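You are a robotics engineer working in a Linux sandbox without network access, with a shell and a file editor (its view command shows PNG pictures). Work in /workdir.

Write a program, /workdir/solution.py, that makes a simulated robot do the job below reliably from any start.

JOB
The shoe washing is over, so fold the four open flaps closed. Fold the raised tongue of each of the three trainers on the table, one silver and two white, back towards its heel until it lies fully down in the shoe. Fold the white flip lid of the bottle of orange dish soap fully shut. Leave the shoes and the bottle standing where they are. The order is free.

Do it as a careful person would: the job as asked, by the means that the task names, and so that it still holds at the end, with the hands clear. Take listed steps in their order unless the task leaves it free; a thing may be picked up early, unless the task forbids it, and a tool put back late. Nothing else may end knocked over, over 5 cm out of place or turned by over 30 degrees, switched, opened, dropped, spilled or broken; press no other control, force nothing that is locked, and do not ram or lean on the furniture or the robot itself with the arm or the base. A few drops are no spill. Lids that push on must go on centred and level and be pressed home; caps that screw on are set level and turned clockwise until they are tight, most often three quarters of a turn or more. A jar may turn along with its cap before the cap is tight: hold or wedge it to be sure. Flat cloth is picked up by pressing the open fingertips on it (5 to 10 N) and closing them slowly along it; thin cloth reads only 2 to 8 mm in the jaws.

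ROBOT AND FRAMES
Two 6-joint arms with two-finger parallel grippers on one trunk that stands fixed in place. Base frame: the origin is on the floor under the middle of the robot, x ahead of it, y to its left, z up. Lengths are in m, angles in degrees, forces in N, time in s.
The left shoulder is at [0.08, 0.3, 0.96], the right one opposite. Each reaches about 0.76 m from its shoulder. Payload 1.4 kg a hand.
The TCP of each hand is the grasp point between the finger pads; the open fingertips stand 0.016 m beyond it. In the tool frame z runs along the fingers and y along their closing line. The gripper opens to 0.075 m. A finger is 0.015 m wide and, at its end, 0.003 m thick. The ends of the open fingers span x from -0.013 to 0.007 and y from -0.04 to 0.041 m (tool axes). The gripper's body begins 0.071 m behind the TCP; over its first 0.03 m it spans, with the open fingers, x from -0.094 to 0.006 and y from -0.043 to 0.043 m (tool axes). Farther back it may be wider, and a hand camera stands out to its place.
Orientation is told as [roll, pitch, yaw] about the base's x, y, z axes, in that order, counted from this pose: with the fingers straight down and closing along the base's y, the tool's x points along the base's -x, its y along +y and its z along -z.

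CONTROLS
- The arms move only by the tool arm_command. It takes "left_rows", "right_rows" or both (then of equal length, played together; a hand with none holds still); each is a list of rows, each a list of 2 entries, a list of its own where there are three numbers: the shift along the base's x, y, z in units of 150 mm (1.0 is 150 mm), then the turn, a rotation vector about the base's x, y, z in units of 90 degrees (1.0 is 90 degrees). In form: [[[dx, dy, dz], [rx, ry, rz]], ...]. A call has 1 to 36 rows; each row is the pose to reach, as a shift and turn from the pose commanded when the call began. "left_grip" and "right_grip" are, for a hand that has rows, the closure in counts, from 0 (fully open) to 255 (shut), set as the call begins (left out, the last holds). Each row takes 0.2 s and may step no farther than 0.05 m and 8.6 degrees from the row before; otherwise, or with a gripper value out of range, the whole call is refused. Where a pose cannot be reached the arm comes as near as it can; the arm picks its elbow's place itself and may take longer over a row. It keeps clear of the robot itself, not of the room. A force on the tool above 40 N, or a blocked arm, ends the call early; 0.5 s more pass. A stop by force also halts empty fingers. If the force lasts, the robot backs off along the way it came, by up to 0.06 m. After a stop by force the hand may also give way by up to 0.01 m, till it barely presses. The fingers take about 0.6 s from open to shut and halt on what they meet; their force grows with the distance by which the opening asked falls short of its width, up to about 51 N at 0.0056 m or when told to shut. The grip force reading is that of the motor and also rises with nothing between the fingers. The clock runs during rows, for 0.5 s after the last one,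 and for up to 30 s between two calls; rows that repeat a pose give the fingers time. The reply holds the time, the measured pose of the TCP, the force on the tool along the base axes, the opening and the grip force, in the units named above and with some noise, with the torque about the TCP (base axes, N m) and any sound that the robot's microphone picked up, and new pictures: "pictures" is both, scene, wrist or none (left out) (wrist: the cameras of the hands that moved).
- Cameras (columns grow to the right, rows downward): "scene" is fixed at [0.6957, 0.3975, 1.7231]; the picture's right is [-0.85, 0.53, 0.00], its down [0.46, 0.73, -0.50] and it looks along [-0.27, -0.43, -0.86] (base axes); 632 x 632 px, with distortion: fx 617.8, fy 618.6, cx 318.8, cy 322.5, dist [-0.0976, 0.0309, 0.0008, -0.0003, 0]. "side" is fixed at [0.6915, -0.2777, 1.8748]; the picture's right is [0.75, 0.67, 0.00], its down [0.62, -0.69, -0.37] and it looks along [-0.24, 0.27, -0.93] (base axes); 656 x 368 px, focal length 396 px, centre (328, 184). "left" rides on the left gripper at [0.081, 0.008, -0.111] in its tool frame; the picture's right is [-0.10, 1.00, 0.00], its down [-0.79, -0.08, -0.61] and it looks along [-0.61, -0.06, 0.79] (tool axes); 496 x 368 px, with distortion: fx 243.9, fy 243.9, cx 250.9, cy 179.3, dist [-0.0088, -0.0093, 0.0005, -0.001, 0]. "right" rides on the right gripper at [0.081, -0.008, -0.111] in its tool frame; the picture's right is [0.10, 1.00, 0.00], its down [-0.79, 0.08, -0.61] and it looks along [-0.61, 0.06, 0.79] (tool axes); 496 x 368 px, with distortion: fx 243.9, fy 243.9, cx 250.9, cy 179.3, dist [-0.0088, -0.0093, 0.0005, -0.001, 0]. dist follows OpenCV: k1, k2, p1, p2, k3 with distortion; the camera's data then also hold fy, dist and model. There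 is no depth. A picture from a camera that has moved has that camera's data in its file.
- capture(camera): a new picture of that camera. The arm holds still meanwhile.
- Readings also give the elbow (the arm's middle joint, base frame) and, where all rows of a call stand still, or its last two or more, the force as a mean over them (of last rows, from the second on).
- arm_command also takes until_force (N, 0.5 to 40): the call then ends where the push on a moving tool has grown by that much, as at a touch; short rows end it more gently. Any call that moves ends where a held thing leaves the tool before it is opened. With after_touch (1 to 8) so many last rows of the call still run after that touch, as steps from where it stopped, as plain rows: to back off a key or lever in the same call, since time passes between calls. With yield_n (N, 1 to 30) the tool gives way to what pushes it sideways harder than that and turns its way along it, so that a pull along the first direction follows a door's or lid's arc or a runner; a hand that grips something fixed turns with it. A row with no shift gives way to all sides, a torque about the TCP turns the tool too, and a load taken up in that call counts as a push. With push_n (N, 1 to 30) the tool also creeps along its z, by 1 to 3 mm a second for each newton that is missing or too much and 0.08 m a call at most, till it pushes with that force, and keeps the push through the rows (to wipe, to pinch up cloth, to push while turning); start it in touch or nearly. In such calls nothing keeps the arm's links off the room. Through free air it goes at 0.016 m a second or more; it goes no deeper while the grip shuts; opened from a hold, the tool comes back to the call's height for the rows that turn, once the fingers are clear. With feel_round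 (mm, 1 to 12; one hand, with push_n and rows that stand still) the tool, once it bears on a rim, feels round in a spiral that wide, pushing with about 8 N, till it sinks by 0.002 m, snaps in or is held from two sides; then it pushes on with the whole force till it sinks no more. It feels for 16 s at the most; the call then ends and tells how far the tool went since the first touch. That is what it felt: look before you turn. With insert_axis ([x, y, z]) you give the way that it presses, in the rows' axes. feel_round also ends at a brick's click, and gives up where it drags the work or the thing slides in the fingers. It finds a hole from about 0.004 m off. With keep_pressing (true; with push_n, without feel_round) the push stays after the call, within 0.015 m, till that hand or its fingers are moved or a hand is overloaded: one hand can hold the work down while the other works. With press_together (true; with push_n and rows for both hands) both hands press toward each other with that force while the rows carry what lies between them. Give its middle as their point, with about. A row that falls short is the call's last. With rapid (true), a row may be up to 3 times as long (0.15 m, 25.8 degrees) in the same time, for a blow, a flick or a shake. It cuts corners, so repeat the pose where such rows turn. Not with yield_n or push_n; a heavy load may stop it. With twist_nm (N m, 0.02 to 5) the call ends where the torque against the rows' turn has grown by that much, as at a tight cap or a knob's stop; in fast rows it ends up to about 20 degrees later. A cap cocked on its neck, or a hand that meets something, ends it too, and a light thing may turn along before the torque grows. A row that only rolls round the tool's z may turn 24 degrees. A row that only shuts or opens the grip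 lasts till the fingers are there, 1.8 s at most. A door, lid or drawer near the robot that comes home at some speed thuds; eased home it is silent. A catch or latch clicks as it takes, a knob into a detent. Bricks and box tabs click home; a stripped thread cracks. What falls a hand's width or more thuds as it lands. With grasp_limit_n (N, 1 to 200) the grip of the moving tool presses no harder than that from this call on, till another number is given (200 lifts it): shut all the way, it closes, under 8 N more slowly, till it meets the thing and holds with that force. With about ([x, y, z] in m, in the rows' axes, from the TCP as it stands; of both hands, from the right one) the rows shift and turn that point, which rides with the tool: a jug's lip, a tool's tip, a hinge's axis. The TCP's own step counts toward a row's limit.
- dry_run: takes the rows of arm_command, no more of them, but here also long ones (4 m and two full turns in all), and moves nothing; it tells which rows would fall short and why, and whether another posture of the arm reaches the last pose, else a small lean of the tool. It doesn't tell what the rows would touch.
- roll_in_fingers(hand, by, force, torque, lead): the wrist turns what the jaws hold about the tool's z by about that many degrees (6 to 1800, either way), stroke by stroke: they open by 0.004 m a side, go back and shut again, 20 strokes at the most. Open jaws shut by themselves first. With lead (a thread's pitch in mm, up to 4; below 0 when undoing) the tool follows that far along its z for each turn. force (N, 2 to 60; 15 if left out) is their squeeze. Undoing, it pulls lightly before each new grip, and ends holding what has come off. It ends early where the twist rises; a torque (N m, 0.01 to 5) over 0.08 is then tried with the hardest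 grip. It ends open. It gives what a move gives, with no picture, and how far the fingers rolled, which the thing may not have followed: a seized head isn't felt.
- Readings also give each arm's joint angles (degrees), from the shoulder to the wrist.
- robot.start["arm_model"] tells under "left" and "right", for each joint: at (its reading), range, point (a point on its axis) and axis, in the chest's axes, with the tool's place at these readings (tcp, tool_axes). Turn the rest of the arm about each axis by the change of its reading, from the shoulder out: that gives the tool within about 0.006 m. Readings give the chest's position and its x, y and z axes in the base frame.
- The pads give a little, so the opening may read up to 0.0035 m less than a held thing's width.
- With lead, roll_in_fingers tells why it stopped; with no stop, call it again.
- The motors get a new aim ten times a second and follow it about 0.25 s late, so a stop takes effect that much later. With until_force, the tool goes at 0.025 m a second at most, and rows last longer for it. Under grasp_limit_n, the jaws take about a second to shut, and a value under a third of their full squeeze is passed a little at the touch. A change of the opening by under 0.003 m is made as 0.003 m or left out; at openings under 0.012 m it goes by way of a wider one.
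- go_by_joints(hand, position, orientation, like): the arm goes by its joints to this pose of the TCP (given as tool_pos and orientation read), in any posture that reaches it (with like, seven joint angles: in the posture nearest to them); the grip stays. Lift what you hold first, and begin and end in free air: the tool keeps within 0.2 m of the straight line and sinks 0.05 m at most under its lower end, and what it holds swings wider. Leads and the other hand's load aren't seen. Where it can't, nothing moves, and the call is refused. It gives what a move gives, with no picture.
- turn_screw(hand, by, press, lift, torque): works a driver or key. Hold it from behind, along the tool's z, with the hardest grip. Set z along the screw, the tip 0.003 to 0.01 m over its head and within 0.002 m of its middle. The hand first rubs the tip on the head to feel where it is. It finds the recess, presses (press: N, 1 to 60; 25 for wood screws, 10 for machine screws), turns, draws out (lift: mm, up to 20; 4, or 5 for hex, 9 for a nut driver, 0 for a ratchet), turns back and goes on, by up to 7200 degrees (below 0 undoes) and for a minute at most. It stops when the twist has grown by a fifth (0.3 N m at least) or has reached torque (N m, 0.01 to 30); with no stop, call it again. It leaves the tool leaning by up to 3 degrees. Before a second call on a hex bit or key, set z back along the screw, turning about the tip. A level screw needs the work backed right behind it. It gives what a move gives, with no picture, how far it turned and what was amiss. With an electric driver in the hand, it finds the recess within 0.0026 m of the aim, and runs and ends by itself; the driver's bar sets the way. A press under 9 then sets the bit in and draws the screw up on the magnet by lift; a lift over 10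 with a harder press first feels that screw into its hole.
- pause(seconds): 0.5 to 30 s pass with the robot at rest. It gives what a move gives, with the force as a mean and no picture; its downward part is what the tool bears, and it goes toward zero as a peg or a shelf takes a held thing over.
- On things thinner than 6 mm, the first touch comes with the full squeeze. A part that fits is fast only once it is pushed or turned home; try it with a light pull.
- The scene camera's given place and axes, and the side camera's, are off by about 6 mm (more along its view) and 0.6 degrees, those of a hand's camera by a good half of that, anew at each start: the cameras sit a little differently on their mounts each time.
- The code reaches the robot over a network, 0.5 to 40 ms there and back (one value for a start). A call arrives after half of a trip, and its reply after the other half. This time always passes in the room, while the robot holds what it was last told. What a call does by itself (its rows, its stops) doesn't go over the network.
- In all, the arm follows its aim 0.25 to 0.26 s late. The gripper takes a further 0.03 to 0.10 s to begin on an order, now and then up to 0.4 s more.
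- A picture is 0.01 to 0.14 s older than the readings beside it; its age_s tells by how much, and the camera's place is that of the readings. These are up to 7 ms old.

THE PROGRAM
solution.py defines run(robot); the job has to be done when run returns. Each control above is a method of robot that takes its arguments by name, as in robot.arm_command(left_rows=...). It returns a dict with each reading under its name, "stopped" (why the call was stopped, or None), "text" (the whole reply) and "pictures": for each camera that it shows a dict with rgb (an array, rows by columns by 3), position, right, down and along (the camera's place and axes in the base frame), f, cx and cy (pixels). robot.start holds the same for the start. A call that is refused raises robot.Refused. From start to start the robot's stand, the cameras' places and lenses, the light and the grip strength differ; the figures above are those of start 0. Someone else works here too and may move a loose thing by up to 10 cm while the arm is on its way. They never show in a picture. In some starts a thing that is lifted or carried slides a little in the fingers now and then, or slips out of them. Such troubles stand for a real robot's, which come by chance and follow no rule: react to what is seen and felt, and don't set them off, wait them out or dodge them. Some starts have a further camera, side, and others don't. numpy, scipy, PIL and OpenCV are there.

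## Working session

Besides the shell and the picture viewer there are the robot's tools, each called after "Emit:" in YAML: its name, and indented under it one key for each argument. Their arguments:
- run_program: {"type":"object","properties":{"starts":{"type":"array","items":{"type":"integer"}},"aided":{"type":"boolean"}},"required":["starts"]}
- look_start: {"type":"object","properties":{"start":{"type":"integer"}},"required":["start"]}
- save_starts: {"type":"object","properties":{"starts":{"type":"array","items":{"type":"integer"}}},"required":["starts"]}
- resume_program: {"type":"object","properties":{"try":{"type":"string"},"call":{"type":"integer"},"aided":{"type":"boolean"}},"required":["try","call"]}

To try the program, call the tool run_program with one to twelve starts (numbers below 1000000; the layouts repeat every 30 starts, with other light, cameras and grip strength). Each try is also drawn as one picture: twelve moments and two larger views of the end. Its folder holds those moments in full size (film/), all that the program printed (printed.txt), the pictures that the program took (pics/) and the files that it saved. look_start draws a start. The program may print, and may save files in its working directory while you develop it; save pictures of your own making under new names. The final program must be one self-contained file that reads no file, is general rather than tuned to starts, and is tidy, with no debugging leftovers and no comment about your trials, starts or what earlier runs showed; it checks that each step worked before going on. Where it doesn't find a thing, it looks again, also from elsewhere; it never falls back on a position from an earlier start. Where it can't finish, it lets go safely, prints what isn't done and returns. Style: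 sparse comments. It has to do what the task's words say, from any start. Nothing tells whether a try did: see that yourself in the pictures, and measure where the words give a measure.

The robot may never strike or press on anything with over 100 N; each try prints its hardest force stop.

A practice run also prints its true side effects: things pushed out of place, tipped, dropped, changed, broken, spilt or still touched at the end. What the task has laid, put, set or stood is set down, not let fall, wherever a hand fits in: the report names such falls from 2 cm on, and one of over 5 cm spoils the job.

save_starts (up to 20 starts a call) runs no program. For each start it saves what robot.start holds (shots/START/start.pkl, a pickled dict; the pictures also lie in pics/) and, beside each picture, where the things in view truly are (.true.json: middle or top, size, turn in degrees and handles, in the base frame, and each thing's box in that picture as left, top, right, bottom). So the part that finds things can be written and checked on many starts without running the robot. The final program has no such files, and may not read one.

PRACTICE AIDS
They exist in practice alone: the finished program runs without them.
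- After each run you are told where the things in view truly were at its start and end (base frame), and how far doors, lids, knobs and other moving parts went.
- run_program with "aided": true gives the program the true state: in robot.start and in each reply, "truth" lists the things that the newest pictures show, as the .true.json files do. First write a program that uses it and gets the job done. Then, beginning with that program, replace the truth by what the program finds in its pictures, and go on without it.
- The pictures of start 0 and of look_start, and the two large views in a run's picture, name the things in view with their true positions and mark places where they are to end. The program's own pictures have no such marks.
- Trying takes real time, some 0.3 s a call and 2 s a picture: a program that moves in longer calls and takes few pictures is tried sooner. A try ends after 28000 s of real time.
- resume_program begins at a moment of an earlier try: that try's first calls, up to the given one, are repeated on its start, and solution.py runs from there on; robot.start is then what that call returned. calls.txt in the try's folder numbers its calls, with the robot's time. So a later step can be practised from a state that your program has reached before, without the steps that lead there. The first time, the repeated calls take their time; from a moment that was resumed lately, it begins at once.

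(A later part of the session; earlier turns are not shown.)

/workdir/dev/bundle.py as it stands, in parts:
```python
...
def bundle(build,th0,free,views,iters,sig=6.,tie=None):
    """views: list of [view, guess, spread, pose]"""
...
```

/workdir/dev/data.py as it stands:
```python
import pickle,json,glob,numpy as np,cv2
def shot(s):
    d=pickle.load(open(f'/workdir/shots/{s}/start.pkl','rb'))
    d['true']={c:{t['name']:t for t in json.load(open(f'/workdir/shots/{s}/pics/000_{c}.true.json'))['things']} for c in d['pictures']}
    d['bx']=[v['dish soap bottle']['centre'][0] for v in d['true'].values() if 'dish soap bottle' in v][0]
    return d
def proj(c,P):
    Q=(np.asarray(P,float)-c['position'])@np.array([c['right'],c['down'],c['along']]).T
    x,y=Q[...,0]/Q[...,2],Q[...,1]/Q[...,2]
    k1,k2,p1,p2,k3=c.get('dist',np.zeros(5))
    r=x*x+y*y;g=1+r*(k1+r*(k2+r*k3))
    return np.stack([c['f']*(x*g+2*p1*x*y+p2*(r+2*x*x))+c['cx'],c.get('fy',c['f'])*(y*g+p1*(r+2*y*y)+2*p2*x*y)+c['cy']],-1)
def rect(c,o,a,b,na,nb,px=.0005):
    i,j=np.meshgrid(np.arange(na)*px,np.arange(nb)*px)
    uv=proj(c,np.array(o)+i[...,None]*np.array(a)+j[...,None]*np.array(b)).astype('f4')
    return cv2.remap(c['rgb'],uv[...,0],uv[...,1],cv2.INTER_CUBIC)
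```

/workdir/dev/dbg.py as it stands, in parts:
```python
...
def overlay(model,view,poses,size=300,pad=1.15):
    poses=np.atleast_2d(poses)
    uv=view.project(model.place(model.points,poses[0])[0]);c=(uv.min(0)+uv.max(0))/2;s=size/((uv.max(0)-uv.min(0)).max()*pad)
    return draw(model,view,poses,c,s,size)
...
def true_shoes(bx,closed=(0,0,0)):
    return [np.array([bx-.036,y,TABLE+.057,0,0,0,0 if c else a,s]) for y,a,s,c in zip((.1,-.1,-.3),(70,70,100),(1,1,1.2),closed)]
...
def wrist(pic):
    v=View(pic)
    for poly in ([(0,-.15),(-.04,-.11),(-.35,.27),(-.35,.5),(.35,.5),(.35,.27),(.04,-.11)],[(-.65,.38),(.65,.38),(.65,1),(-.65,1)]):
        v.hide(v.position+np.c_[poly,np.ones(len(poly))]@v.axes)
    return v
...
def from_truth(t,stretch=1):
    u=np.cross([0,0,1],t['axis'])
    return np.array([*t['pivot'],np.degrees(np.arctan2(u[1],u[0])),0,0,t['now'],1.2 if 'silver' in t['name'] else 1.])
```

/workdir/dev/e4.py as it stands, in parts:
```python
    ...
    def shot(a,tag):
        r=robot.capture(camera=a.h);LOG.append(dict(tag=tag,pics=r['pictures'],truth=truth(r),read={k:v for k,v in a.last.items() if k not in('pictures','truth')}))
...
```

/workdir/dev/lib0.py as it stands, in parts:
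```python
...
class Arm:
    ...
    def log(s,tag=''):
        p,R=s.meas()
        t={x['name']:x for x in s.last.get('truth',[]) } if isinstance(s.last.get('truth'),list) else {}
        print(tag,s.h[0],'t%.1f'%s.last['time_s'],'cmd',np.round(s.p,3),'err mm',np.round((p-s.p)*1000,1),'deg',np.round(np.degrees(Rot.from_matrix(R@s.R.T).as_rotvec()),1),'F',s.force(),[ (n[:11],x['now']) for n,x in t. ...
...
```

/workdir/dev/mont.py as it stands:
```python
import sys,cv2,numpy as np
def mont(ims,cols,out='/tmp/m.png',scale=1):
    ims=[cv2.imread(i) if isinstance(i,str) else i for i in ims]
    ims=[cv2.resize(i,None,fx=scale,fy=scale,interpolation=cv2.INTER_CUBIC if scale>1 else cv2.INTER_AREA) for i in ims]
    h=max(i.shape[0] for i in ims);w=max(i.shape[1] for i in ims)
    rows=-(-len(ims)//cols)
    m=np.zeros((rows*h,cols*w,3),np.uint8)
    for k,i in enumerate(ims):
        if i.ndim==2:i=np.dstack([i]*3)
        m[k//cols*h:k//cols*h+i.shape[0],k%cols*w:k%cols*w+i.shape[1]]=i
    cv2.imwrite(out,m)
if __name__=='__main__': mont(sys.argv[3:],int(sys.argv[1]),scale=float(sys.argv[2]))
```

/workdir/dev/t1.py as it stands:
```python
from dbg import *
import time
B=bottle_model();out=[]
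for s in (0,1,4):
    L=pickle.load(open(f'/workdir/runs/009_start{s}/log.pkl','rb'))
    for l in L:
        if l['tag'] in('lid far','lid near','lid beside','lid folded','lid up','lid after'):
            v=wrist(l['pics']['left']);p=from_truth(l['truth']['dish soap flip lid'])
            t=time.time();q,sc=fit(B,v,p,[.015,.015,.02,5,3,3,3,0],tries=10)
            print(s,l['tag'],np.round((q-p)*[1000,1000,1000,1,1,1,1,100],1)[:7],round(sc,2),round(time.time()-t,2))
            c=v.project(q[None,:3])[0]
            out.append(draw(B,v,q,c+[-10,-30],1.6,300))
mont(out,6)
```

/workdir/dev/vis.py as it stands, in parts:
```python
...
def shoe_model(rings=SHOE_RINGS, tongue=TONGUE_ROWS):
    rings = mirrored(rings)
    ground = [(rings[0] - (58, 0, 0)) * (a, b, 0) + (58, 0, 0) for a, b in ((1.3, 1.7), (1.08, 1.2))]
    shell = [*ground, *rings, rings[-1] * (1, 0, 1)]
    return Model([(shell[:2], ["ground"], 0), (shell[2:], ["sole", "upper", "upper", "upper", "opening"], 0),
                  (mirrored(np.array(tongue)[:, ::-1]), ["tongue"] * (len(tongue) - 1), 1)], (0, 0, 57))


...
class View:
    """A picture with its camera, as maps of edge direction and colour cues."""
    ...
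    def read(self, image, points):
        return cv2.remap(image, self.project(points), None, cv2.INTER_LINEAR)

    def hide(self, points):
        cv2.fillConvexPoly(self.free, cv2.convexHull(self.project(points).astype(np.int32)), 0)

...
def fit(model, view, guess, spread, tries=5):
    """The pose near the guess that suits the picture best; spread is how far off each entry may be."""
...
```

```bash
cd /workdir/dev; python3 - <<'E'
import re
s=open('shapes.py').read()
s=re.sub(r'BOTTLE_RINGS = .*', 'BOTTLE_RINGS = [(37, 23, 1), (40.5, 26, 5), (41, 26.6, 120), (41.6, 26.6, 195), (39, 26.5, 206), (11, 11, 225), (16, 16, 226), (16, 16, 247.5)]', s)
s=re.sub(r'LID_RINGS = .*', 'LID_RINGS = [(16, 16, 248), (16, 16, 256)]', s)
open('shapes.py','w').write(s)
E
python3 t1.py
```

```text
0 lid far [-13.2   2.2 -14.2  -0.   -3.    2.3   0. ] 0.91 0.75
0 lid near [ -9.1  -0.3 -11.    0.7  -2.7   3.1  -1.5] 0.65 0.69
0 lid beside [-6.8 -1.9 -4.3  3.9 -2.8  4.1 -0. ] 0.43 0.65
0 lid folded [-11.   -1.2  -5.6   4.6  -2.4   4.1  -1.6] 0.37 0.65
0 lid up [-11.5  -0.4  -4.5   2.8  -2.1   3.5   1.1] 0.3 0.66
0 lid after [-12.7   2.7  -9.9   1.   -2.9   2.3   0.5] 0.54 0.69
1 lid far [-10.6  -2.2 -18.5  -1.8   1.4   3.9   0. ] 0.82 0.72
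1 lid near [ -9.9  -1.5 -11.5   0.3   1.4   4.   -0.3] 0.73 0.69
1 lid beside [-8.3 -0.4 -7.9  0.2  1.2  4.8 -0.7] 0.42 0.67
1 lid folded [-4.5  1.4 -6.5 -0.3  2.3  5.1 -0.9] 0.44 0.66
1 lid up [-4.4  2.1 -5.1 -0.5  1.9  4.2 -1.5] 0.54 0.68
1 lid after [ -8.5   1.3 -11.3  -0.3   1.6   3.9  -1.2] 0.81 0.68
4 lid far [-5.9  1.1  5.  -1.4  2.2 -1.1  0. ] 0.9 0.69
4 lid near [-5.2  1.9  4.  -0.6  2.2 -0.9  0.3] 0.8 0.68
4 lid beside [-6.1  2.5  1.7  0.6  2.5 -1.  -0.3] 0.44 0.65
4 lid folded [-5.   2.1  5.1 -0.6  1.9 -1.2 -1. ] 0.52 0.65
4 lid up [ 2.9  4.2  4.4 -1.2  1.   6.4 -0.9] 0.28 0.66
4 lid after [-6.   3.9  5.8 -1.1  2.  -1.5  0.6] 0.71 0.66
```

View /tmp/m.png

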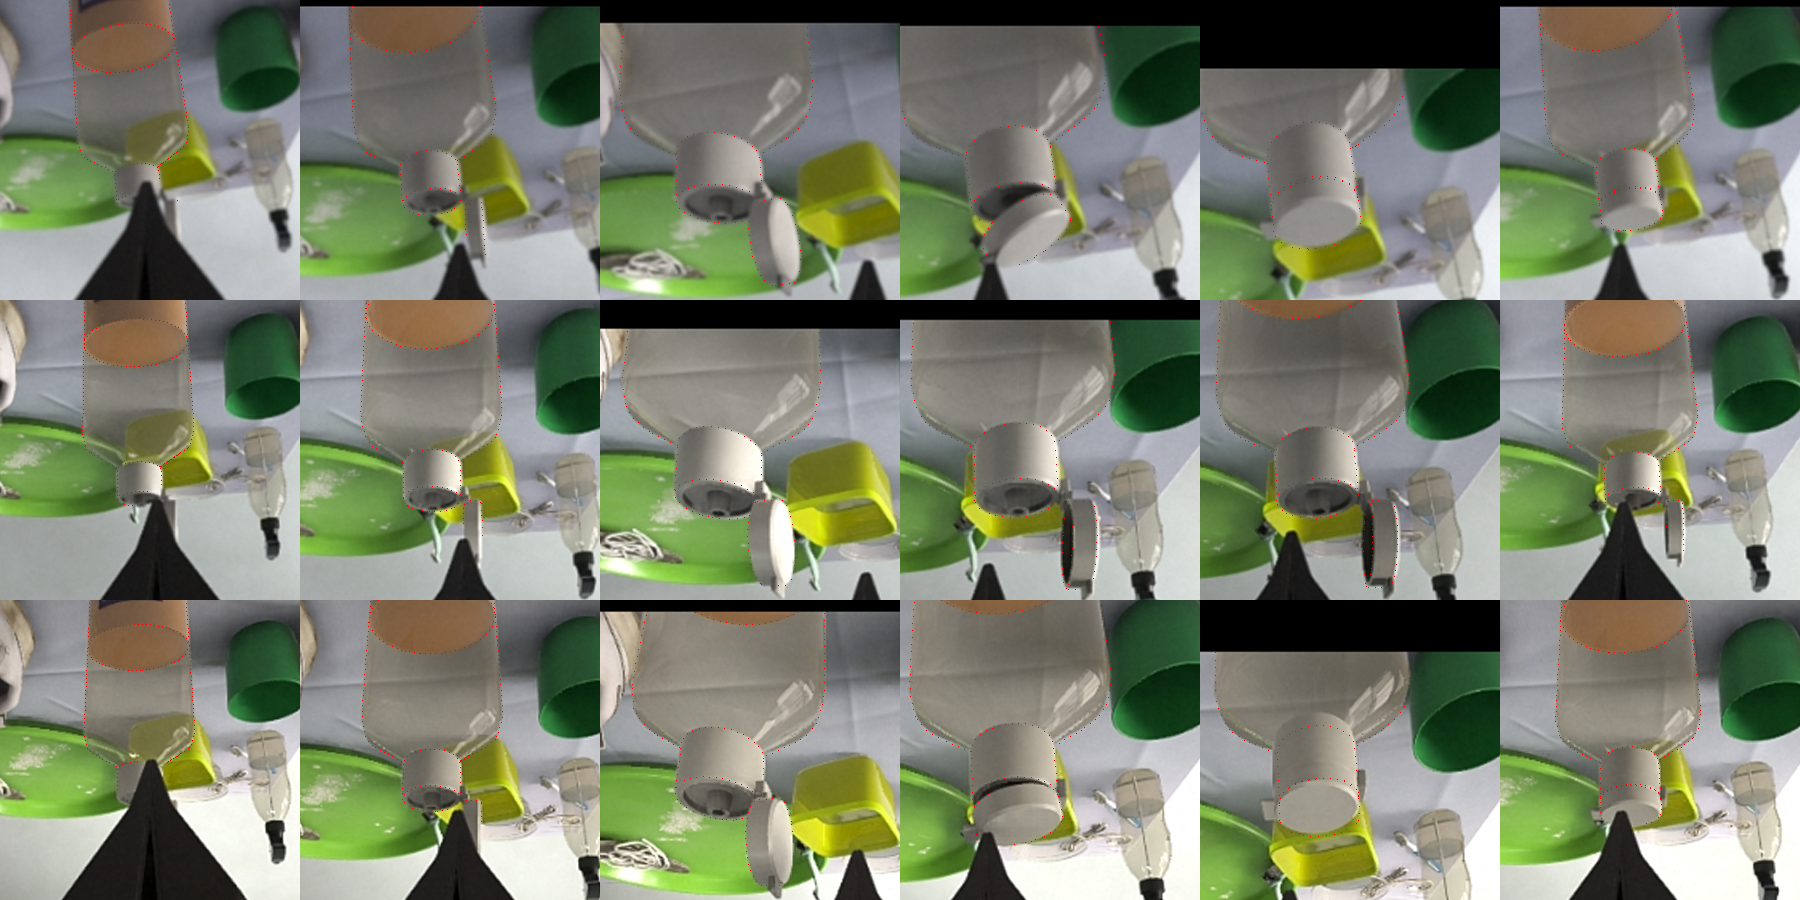

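```bash
cd /workdir/dev; cat > t2.py <<'E'
from dbg import *
import time
S=shoe_model();out=[]
for s in (0,1,4):
    L=pickle.load(open(f'/workdir/runs/009_start{s}/log.pkl','rb'))
    for l in L:
        if 'tongue' in l['tag'] and not l['tag'].endswith('high'):
            name=l['tag'].rsplit(' ',1)[0];h='left' if 'left' in l['pics'] else 'right'
            v=wrist(l['pics'][h]);p=from_truth(l['truth'][name])
            t=time.time();q,sc=fit(S,v,p,[.015,.015,.02,4,3,3,3,.02],tries=6)
            print(s,l['tag'],np.round((q-p)*[1000,1000,1000,1,1,1,1,100],1),round(sc,2),round(time.time()-t,2))
            out.append(overlay(S,v,q,300,1.0))
mont(out,6)
E
python3 t2.py
```

```text
0 white right trainer tongue pre [-12.2   5.  -26.    1.8   0.9   1.6  -1.   -0.6] 0.45 0.42
0 white right trainer tongue after [  1.7   3.4 -22.2   1.6   1.    0.3   0.4   0.1] 0.21 0.35
0 silver trainer tongue pre [-11.7  -0.6  14.    1.3  -1.   -1.    1.1   0.1] 0.64 0.41
0 silver trainer tongue after [ 7.2 -2.  14.1 -0.9  1.5 -1.2  2.2  0.6] 0.75 0.36
0 white left trainer tongue pre [-14.2  10.   14.9  -0.5   2.7  -0.5   1.8  -0. ] 0.64 0.37
0 white left trainer tongue after [-4.6 11.  18.3  0.6  0.9 -1.   0.8 -0. ] 0.5 0.34
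1 white right trainer tongue pre [ -6.6  14.  -21.2   0.7   6.1   2.5  -0.1  -0.5] 0.35 0.4
1 white right trainer tongue after [ -8.5  20.9 -17.4  -1.3   4.5   2.2  -0.3   0. ] -0.03 0.35
1 silver trainer tongue pre [-8.9 -8.5 -7.8  0.3  0.4 -0.2  2.8 -0.8] 0.7 0.4
1 silver trainer tongue after [-1.4 -6.2 -5.5 -1.7  2.2 -0.9  1.2  0.3] 0.59 0.35
1 white left trainer tongue pre [-13.2  -5.3   8.3  -2.7   2.3   0.3   0.7   0. ] 0.49 0.38
1 white left trainer tongue after [ 2.1 -6.2  5.9  0.2  1.2 -1.5  0.4 -0. ] 0.37 0.35
4 white right trainer tongue pre [-16.   -6.6   4.6   1.9   1.9   2.   -0.4   0.1] 0.6 0.39
4 white right trainer tongue after [-5.4 -1.2  6.9 -1.   1.5 -0.7  1.5  0.3] 0.33 0.34
4 silver trainer tongue pre [-12.8  -4.5  -9.   -0.4   1.1  -0.5   3.7  -0.3] 0.62 0.38
4 silver trainer tongue after [-10.4  -0.5  -4.4  -0.5   0.    0.3   0.1  -0.1] 0.69 0.34
4 white left trainer tongue pre [-9.4 -4.  -3.4 -3.   2.9 -0.7  1.9 -0.4] 0.5 0.39
4 white left trainer tongue after [-12.5  -4.2   2.3  -1.1   1.8   0.4   2.6   0.6] 0.4 0.35
```

View /tmp/m.png

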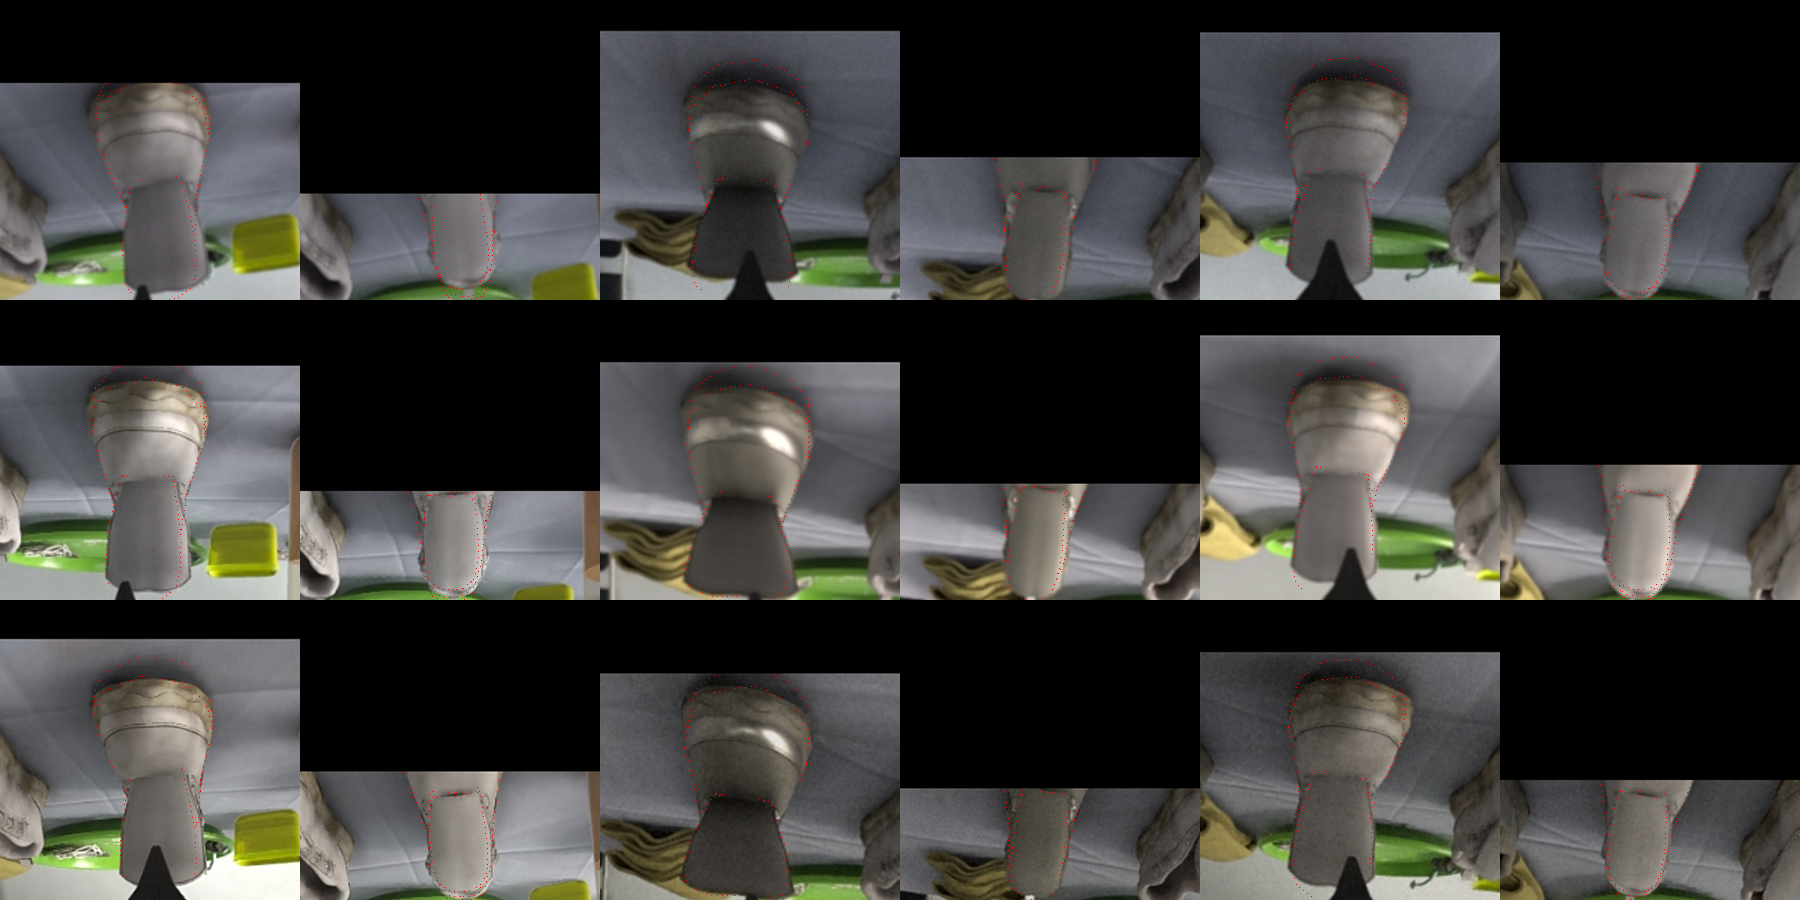

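```bash
cd /workdir/dev; python3 - <<'E'
from dbg import *
L=pickle.load(open('/workdir/runs/010_start10/log.pkl','rb'))
ims=[]
for l in L:
    for c,p in l['pics'].items():
        if 'bottle' not in l['tag']: ims.append(p['rgb'][::-1,::-1,::-1].copy())
mont(ims,3,scale=1.2)
d=shot(0)
for n,t in d['true']['scene'].items():
    if 'trainer' in n or 'soap' in n: print({k:v for k,v in t.items() if k!='box'})
print(list(d['true']['scene']))
E
```

```text
{'name': 'silver trainer tongue', 'centre': [0.522, -0.3, 0.831], 'handles': [[0.501, -0.3, 0.841]], 'moves': 'turns', 'axis': [0.0, -1.0, 0.0], 'pivot': [0.563, -0.3, 0.779], 'now': 100.1, 'shut_open': [0.0, 150.0]}
{'name': 'white left trainer tongue', 'centre': [0.554, -0.1, 0.832], 'handles': [[0.542, -0.1, 0.862]], 'moves': 'turns', 'axis': [0.0, -1.0, 0.0], 'pivot': [0.564, -0.1, 0.777], 'now': 70.0, 'shut_open': [0.0, 150.0]}
{'name': 'white right trainer tongue', 'centre': [0.554, 0.1, 0.832], 'handles': [[0.542, 0.1, 0.862]], 'moves': 'turns', 'axis': [0.0, -1.0, 0.0], 'pivot': [0.564, 0.1, 0.778], 'now': 70.0, 'shut_open': [0.0, 150.0]}
{'name': 'dish soap flip lid', 'centre': [0.6, 0.302, 0.987], 'handles': [[0.6, 0.304, 1.005]], 'moves': 'turns', 'axis': [-1.0, 0.0, 0.0], 'pivot': [0.6, 0.299, 0.968], 'now': 88.0, 'shut_open': [0.0, 150.0]}
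{'name': 'dish soap bottle', 'centre': [0.6, 0.28, 0.843], 'size': [0.084, 0.054, 0.247], 'yaw': 90.0, 'tilt': 0, 'foot_top_z': [0.72, 0.967]}
{'name': 'white right trainer', 'centre': [0.622, 0.099, 0.774], 'size': [0.26, 0.102, 0.108], 'yaw': -180.0, 'tilt': 0, 'foot_top_z': [0.72, 0.828]}
{'name': 'silver trainer', 'centre': [0.622, -0.301, 0.775], 'size': [0.266, 0.104, 0.109], 'yaw': -180.0, 'tilt': 0, 'foot_top_z': [0.72, 0.829]}
['silver trainer tongue', 'white left trainer tongue', 'white right trainer tongue', 'dish soap flip lid', 'dish soap bottle', 'white right trainer', 'green brush pot', 'silver trainer', 'red brush pot']
```

View /tmp/m.png

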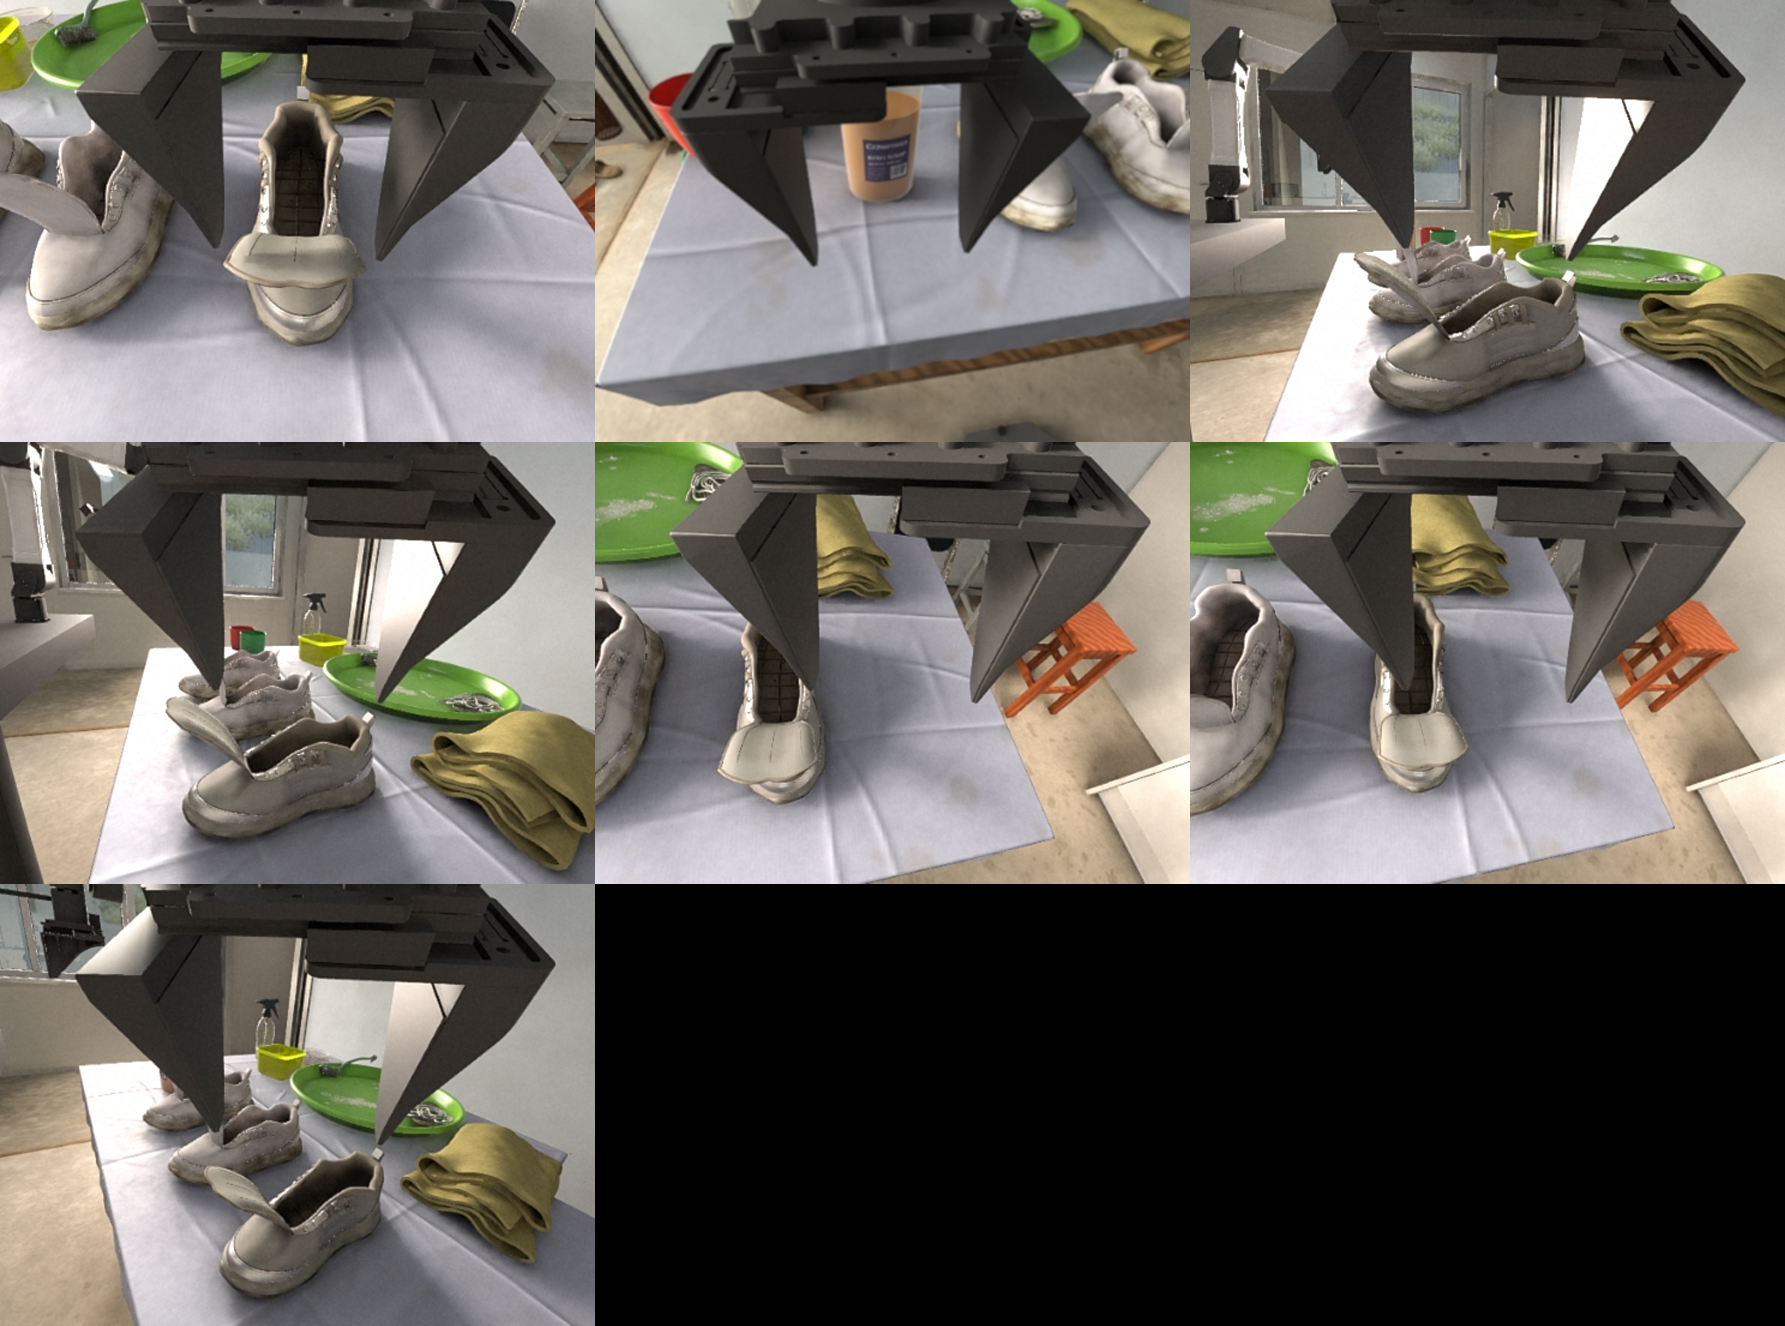

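```bash
cd /workdir/dev; cat > bs.py <<'E'
from bundle import *
import sys
th=np.vstack([np.reshape(SHOE_RINGS,(-1,3)),np.reshape(TONGUE_ROWS,(-1,3))]).astype(float)
build=lambda t:shoe_model(t[:50].reshape(5,10,3),t[50:].reshape(6,2,3))
free=[]
for r in range(3):
    for j in range(10):
        i=r*10+j
        if j in(0,1,2,7,8,9): free.append((i,0))
        if j not in(0,9): free.append((i,1))
        if r>0 or j in (0,1,2,8,9): free.append((i,2))
for j in range(10):
    i=[30+j,40+j]
    if j not in (3,4): free.append((i,0))
    if j not in(0,9): free+=[(i[0],1),(i[1],1)]
    free.append((i,2))
for r in range(6):
    free+=[(50+2*r,2),(51+2*r,1),(51+2*r,2)]
    if r in(0,4,5): free+=[(50+2*r,0),(51+2*r,0)]
S=build(th);views=[]
def add(v,p,spread,lim):
    spread=np.array(spread,float);q,sc=fit(S,v,p,spread,tries=4)
    if sc>lim: views.append([v,p,spread,q])
F=[.007,.007,.004,1,.6,.6,.1,.02]
for s in range(0,40,2):
    d=shot(s)
    for c in ('scene','side')[:1+(s%8==0)]:
        v=View(d['pictures'][c])
        for p in true_shoes(d['bx']): add(v,p,F,.7)
        v.maps={0:v.maps[0]};v.rgb=None
print(len(views))
W=[.012,.012,.015,3,3,3,.1,.02]
for s in (0,1,4):
    for l in pickle.load(open(f'/workdir/runs/009_start{s}/log.pkl','rb')):
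        if l['tag']=='end':
            v=View(l['pics']['scene'])
            for n,t in l['truth'].items():
                if 'tongue' in n: add(v,from_truth(t),F,.4)
        if 'tongue' in l['tag'] and not l['tag'].endswith('high'):
            name=l['tag'].rsplit(' ',1)[0];h='left' if 'left' in l['pics'] else 'right'
            add(wrist(l['pics'][h]),from_truth(l['truth'][name]),W,-1)
def wopen(pic):
    v=View(pic)
    for poly in ([(-.3,-.15),(-.26,-.15),(-.26,.45),(-.75,.45),(-.7,.3)],[(.3,-.15),(.26,-.15),(.26,.45),(.85,.45),(.8,.3)],[(-.85,.35),(.85,.35),(.85,1),(-.85,1)]):
        v.hide(v.position+np.c_[poly,np.ones(len(poly))]@v.axes)
    return v
for l in pickle.load(open('/workdir/runs/010_start10/log.pkl','rb')):
    if 'right' in l['pics']:
        v=wopen(l['pics']['right'])
        add(v,from_truth(l['truth']['silver trainer tongue']),W,.1)
print(len(views))
th=bundle(build,th,free,views,[3,3,3,2.5,2.5,2,2,2,2,1.5,1.5,1.5,1.5,1.5,1.2,1.2,1.2,1.2],sig=4.)
print();print(np.round(th[:50].reshape(5,10,3)).astype(int).tolist());print(np.round(th[50:].reshape(6,2,3)).astype(int).tolist())
print('mean shift',np.round(np.mean([q-g for v,g,sp,q in views[:60]],0)*[1000,1000,1000,1,1,1,1,100],1))
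for v,g,sp,q in views[-33:]: print(np.round((q-g)*[1000,1000,1000,1,1,1,1,100],1))
S=build(th);out=[]
for v,g,sp,q in views[:3]+views[-33:]:
    out.append(overlay(S,v,q,300,1.0))
mont(out,6)
E
time python3 bs.py
```

```text
73
106
3 0.729 7.24 | 3 0.736 5.47 | 3 0.728 6.14 | 2.5 0.696 4.47 | 2.5 0.694 2.94 | 2 0.658 2.38 | 2 0.66 1.05 | 2 0.659 1.63 | 2 0.658 1.11 | 1.5 0.616 0.95 | 1.5 0.616 1.05 | 1.5 0.618 1.46 | 1.5 0.616 2.65 | 1.5 0.618 2.13 | 1.2 0.583 1.65 | 1.2 0.583 1.59 | 1.2 0.584 2.19 | 1.2 0.585 5.18 | 
[[[-68, 0, 3], [-57, 26, 3], [-33, 43, -2], [10, 50, 0], [50, 44, 0], [85, 42, 0], [125, 48, 0], [160, 40, 0], [186, 20, 1], [191, 0, 1]], [[-76, 0, 23], [-65, 23, 19], [-29, 48, 7], [10, 53, 8], [50, 49, 8], [85, 45, 7], [125, 38, 28], [156, 35, 34], [176, 17, 34], [183, 0, 35]], [[-58, 0, 46], [-45, 20, 40], [-16, 40, 48], [10, 32, 44], [50, 37, 51], [85, 34, 56], [125, 42, 55], [155, 33, 60], [170, 17, 60], [174, 0, 60]], [[-3, 0, 55], [-3, 12, 55], [-3, 27, 58], [20, 21, 64], [50, 20, 81], [72, 32, 94], [118, 42, 68], [148, 29, 95], [158, 16, 95], [161, 0, 95]], [[3, 0, 54], [3, 12, 54], [4, 27, 58], [20, 20, 64], [50, 21, 81], [72, 26, 93], [118, 25, 67], [143, 26, 94], [149, 9, 94], [151, 0, 94]]]
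[[[-1, 0, 54], [0, 24, 55]], [[22, 0, 77], [25, 30, 64]], [[46, 0, 85], [50, 35, 78]], [[70, 0, 95], [74, 34, 100]], [[84, 0, 113], [80, 34, 108]], [[86, 0, 116], [87, 16, 116]]]
mean shift [-0.2 -2.  -0.4  0.1 -0.1 -0.1  0.  -0.1]
[-10.3   6.3 -22.4   1.7  -2.1  -0.    0.   -0.4]
[ -1.6   9.5 -20.9  -1.   -0.6  -0.2  -0.   -0.7]
[-4.6 -0.6 17.2  1.7 -2.  -2.   0.  -0.5]
[ 6.   0.7 18.2 -1.3 -1.3  0.3  0.   0.1]
[-6.6 10.3 15.9 -1.1  1.9 -1.6 -0.   0. ]
[-0.1 14.2 17.  -1.2  0.6 -1.8  0.   0.5]
[-0.5 -7.6  2.6  0.5 -0.1  0.1  0.  -0.6]
[-7.5 -6.   1.7 -0.2  0.1  0.   0.   0. ]
[-8.8 -9.1 -1.   0.6 -0.2 -0.1  0.  -0.6]
[ -0.9  15.1 -19.6  -0.8   4.    0.9   0.   -0.5]
[ -0.1  23.5 -17.8  -1.1   2.6   2.3   0.    0.7]
[-10.1  -8.3  -1.8  -0.5  -0.8   0.6  -0.   -0.2]
[ 5.9 -2.6 -5.9 -3.2  0.3  2.2 -0.  -0.4]
[ 0.5 -4.6  7.2 -3.5  1.1 -3.1  0.  -0.5]
[ 6.  -3.7  7.2 -2.  -0.2 -0.   0.   0.2]
[-4.  -6.6  0.2  0.4 -0.3  0.1 -0.   0.8]
[-6.7 -4.7  1.2 -0.6 -0.1  0.1  0.  -0.1]
[-6.4 -7.4  0.6  0.5  0.  -0.1  0.  -0.1]
[-4.6 -5.6  4.5  0.2  0.5 -2.   0.  -0.2]
[ 2.5 -0.3  6.3 -1.6  0.  -0.3  0.   0.3]
[-10.9  -4.7  -6.   -1.    0.7   0.7  -0.    0.2]
[ 1.8  3.1 -9.9 -3.2  0.7  2.1 -0.  -0.9]
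[-1.8 -3.1 -4.3 -4.6  3.  -1.5  0.  -0.5]
[-0.6 -2.4 -5.  -1.7  1.4 -0.6  0.   0.2]
[ 2.   4.6 -0.6  0.6 -0.1  0.1 -0.   0.2]
[-1.2  7.5  1.6 -0.2 -0.2  0.2  0.  -0.1]
[-2.1  5.3  0.8  1.1 -0.3  0.2 -0.   0. ]
[-7.7  2.9 -0.6  2.7 -3.3  5.3 -0.  -0.3]
[ -0.2 -15.6  10.5   4.1  -3.3  -1.8  -0.    0.2]
[ -1.5 -11.5  12.2   3.9  -5.1  -0.8  -0.   -0.2]
[-10.6   8.1   7.9   1.4  -0.8  -4.1   0.    0.3]
[-2.7  6.1 -4.   3.4 -0.6  2.1 -0.  -0.4]
[ 0.4 -5.6 13.   3.4 -2.6 -0.7 -0.   0.4]
real	1m37.350s
user	2m31.508s
sys	0m1.369s
```

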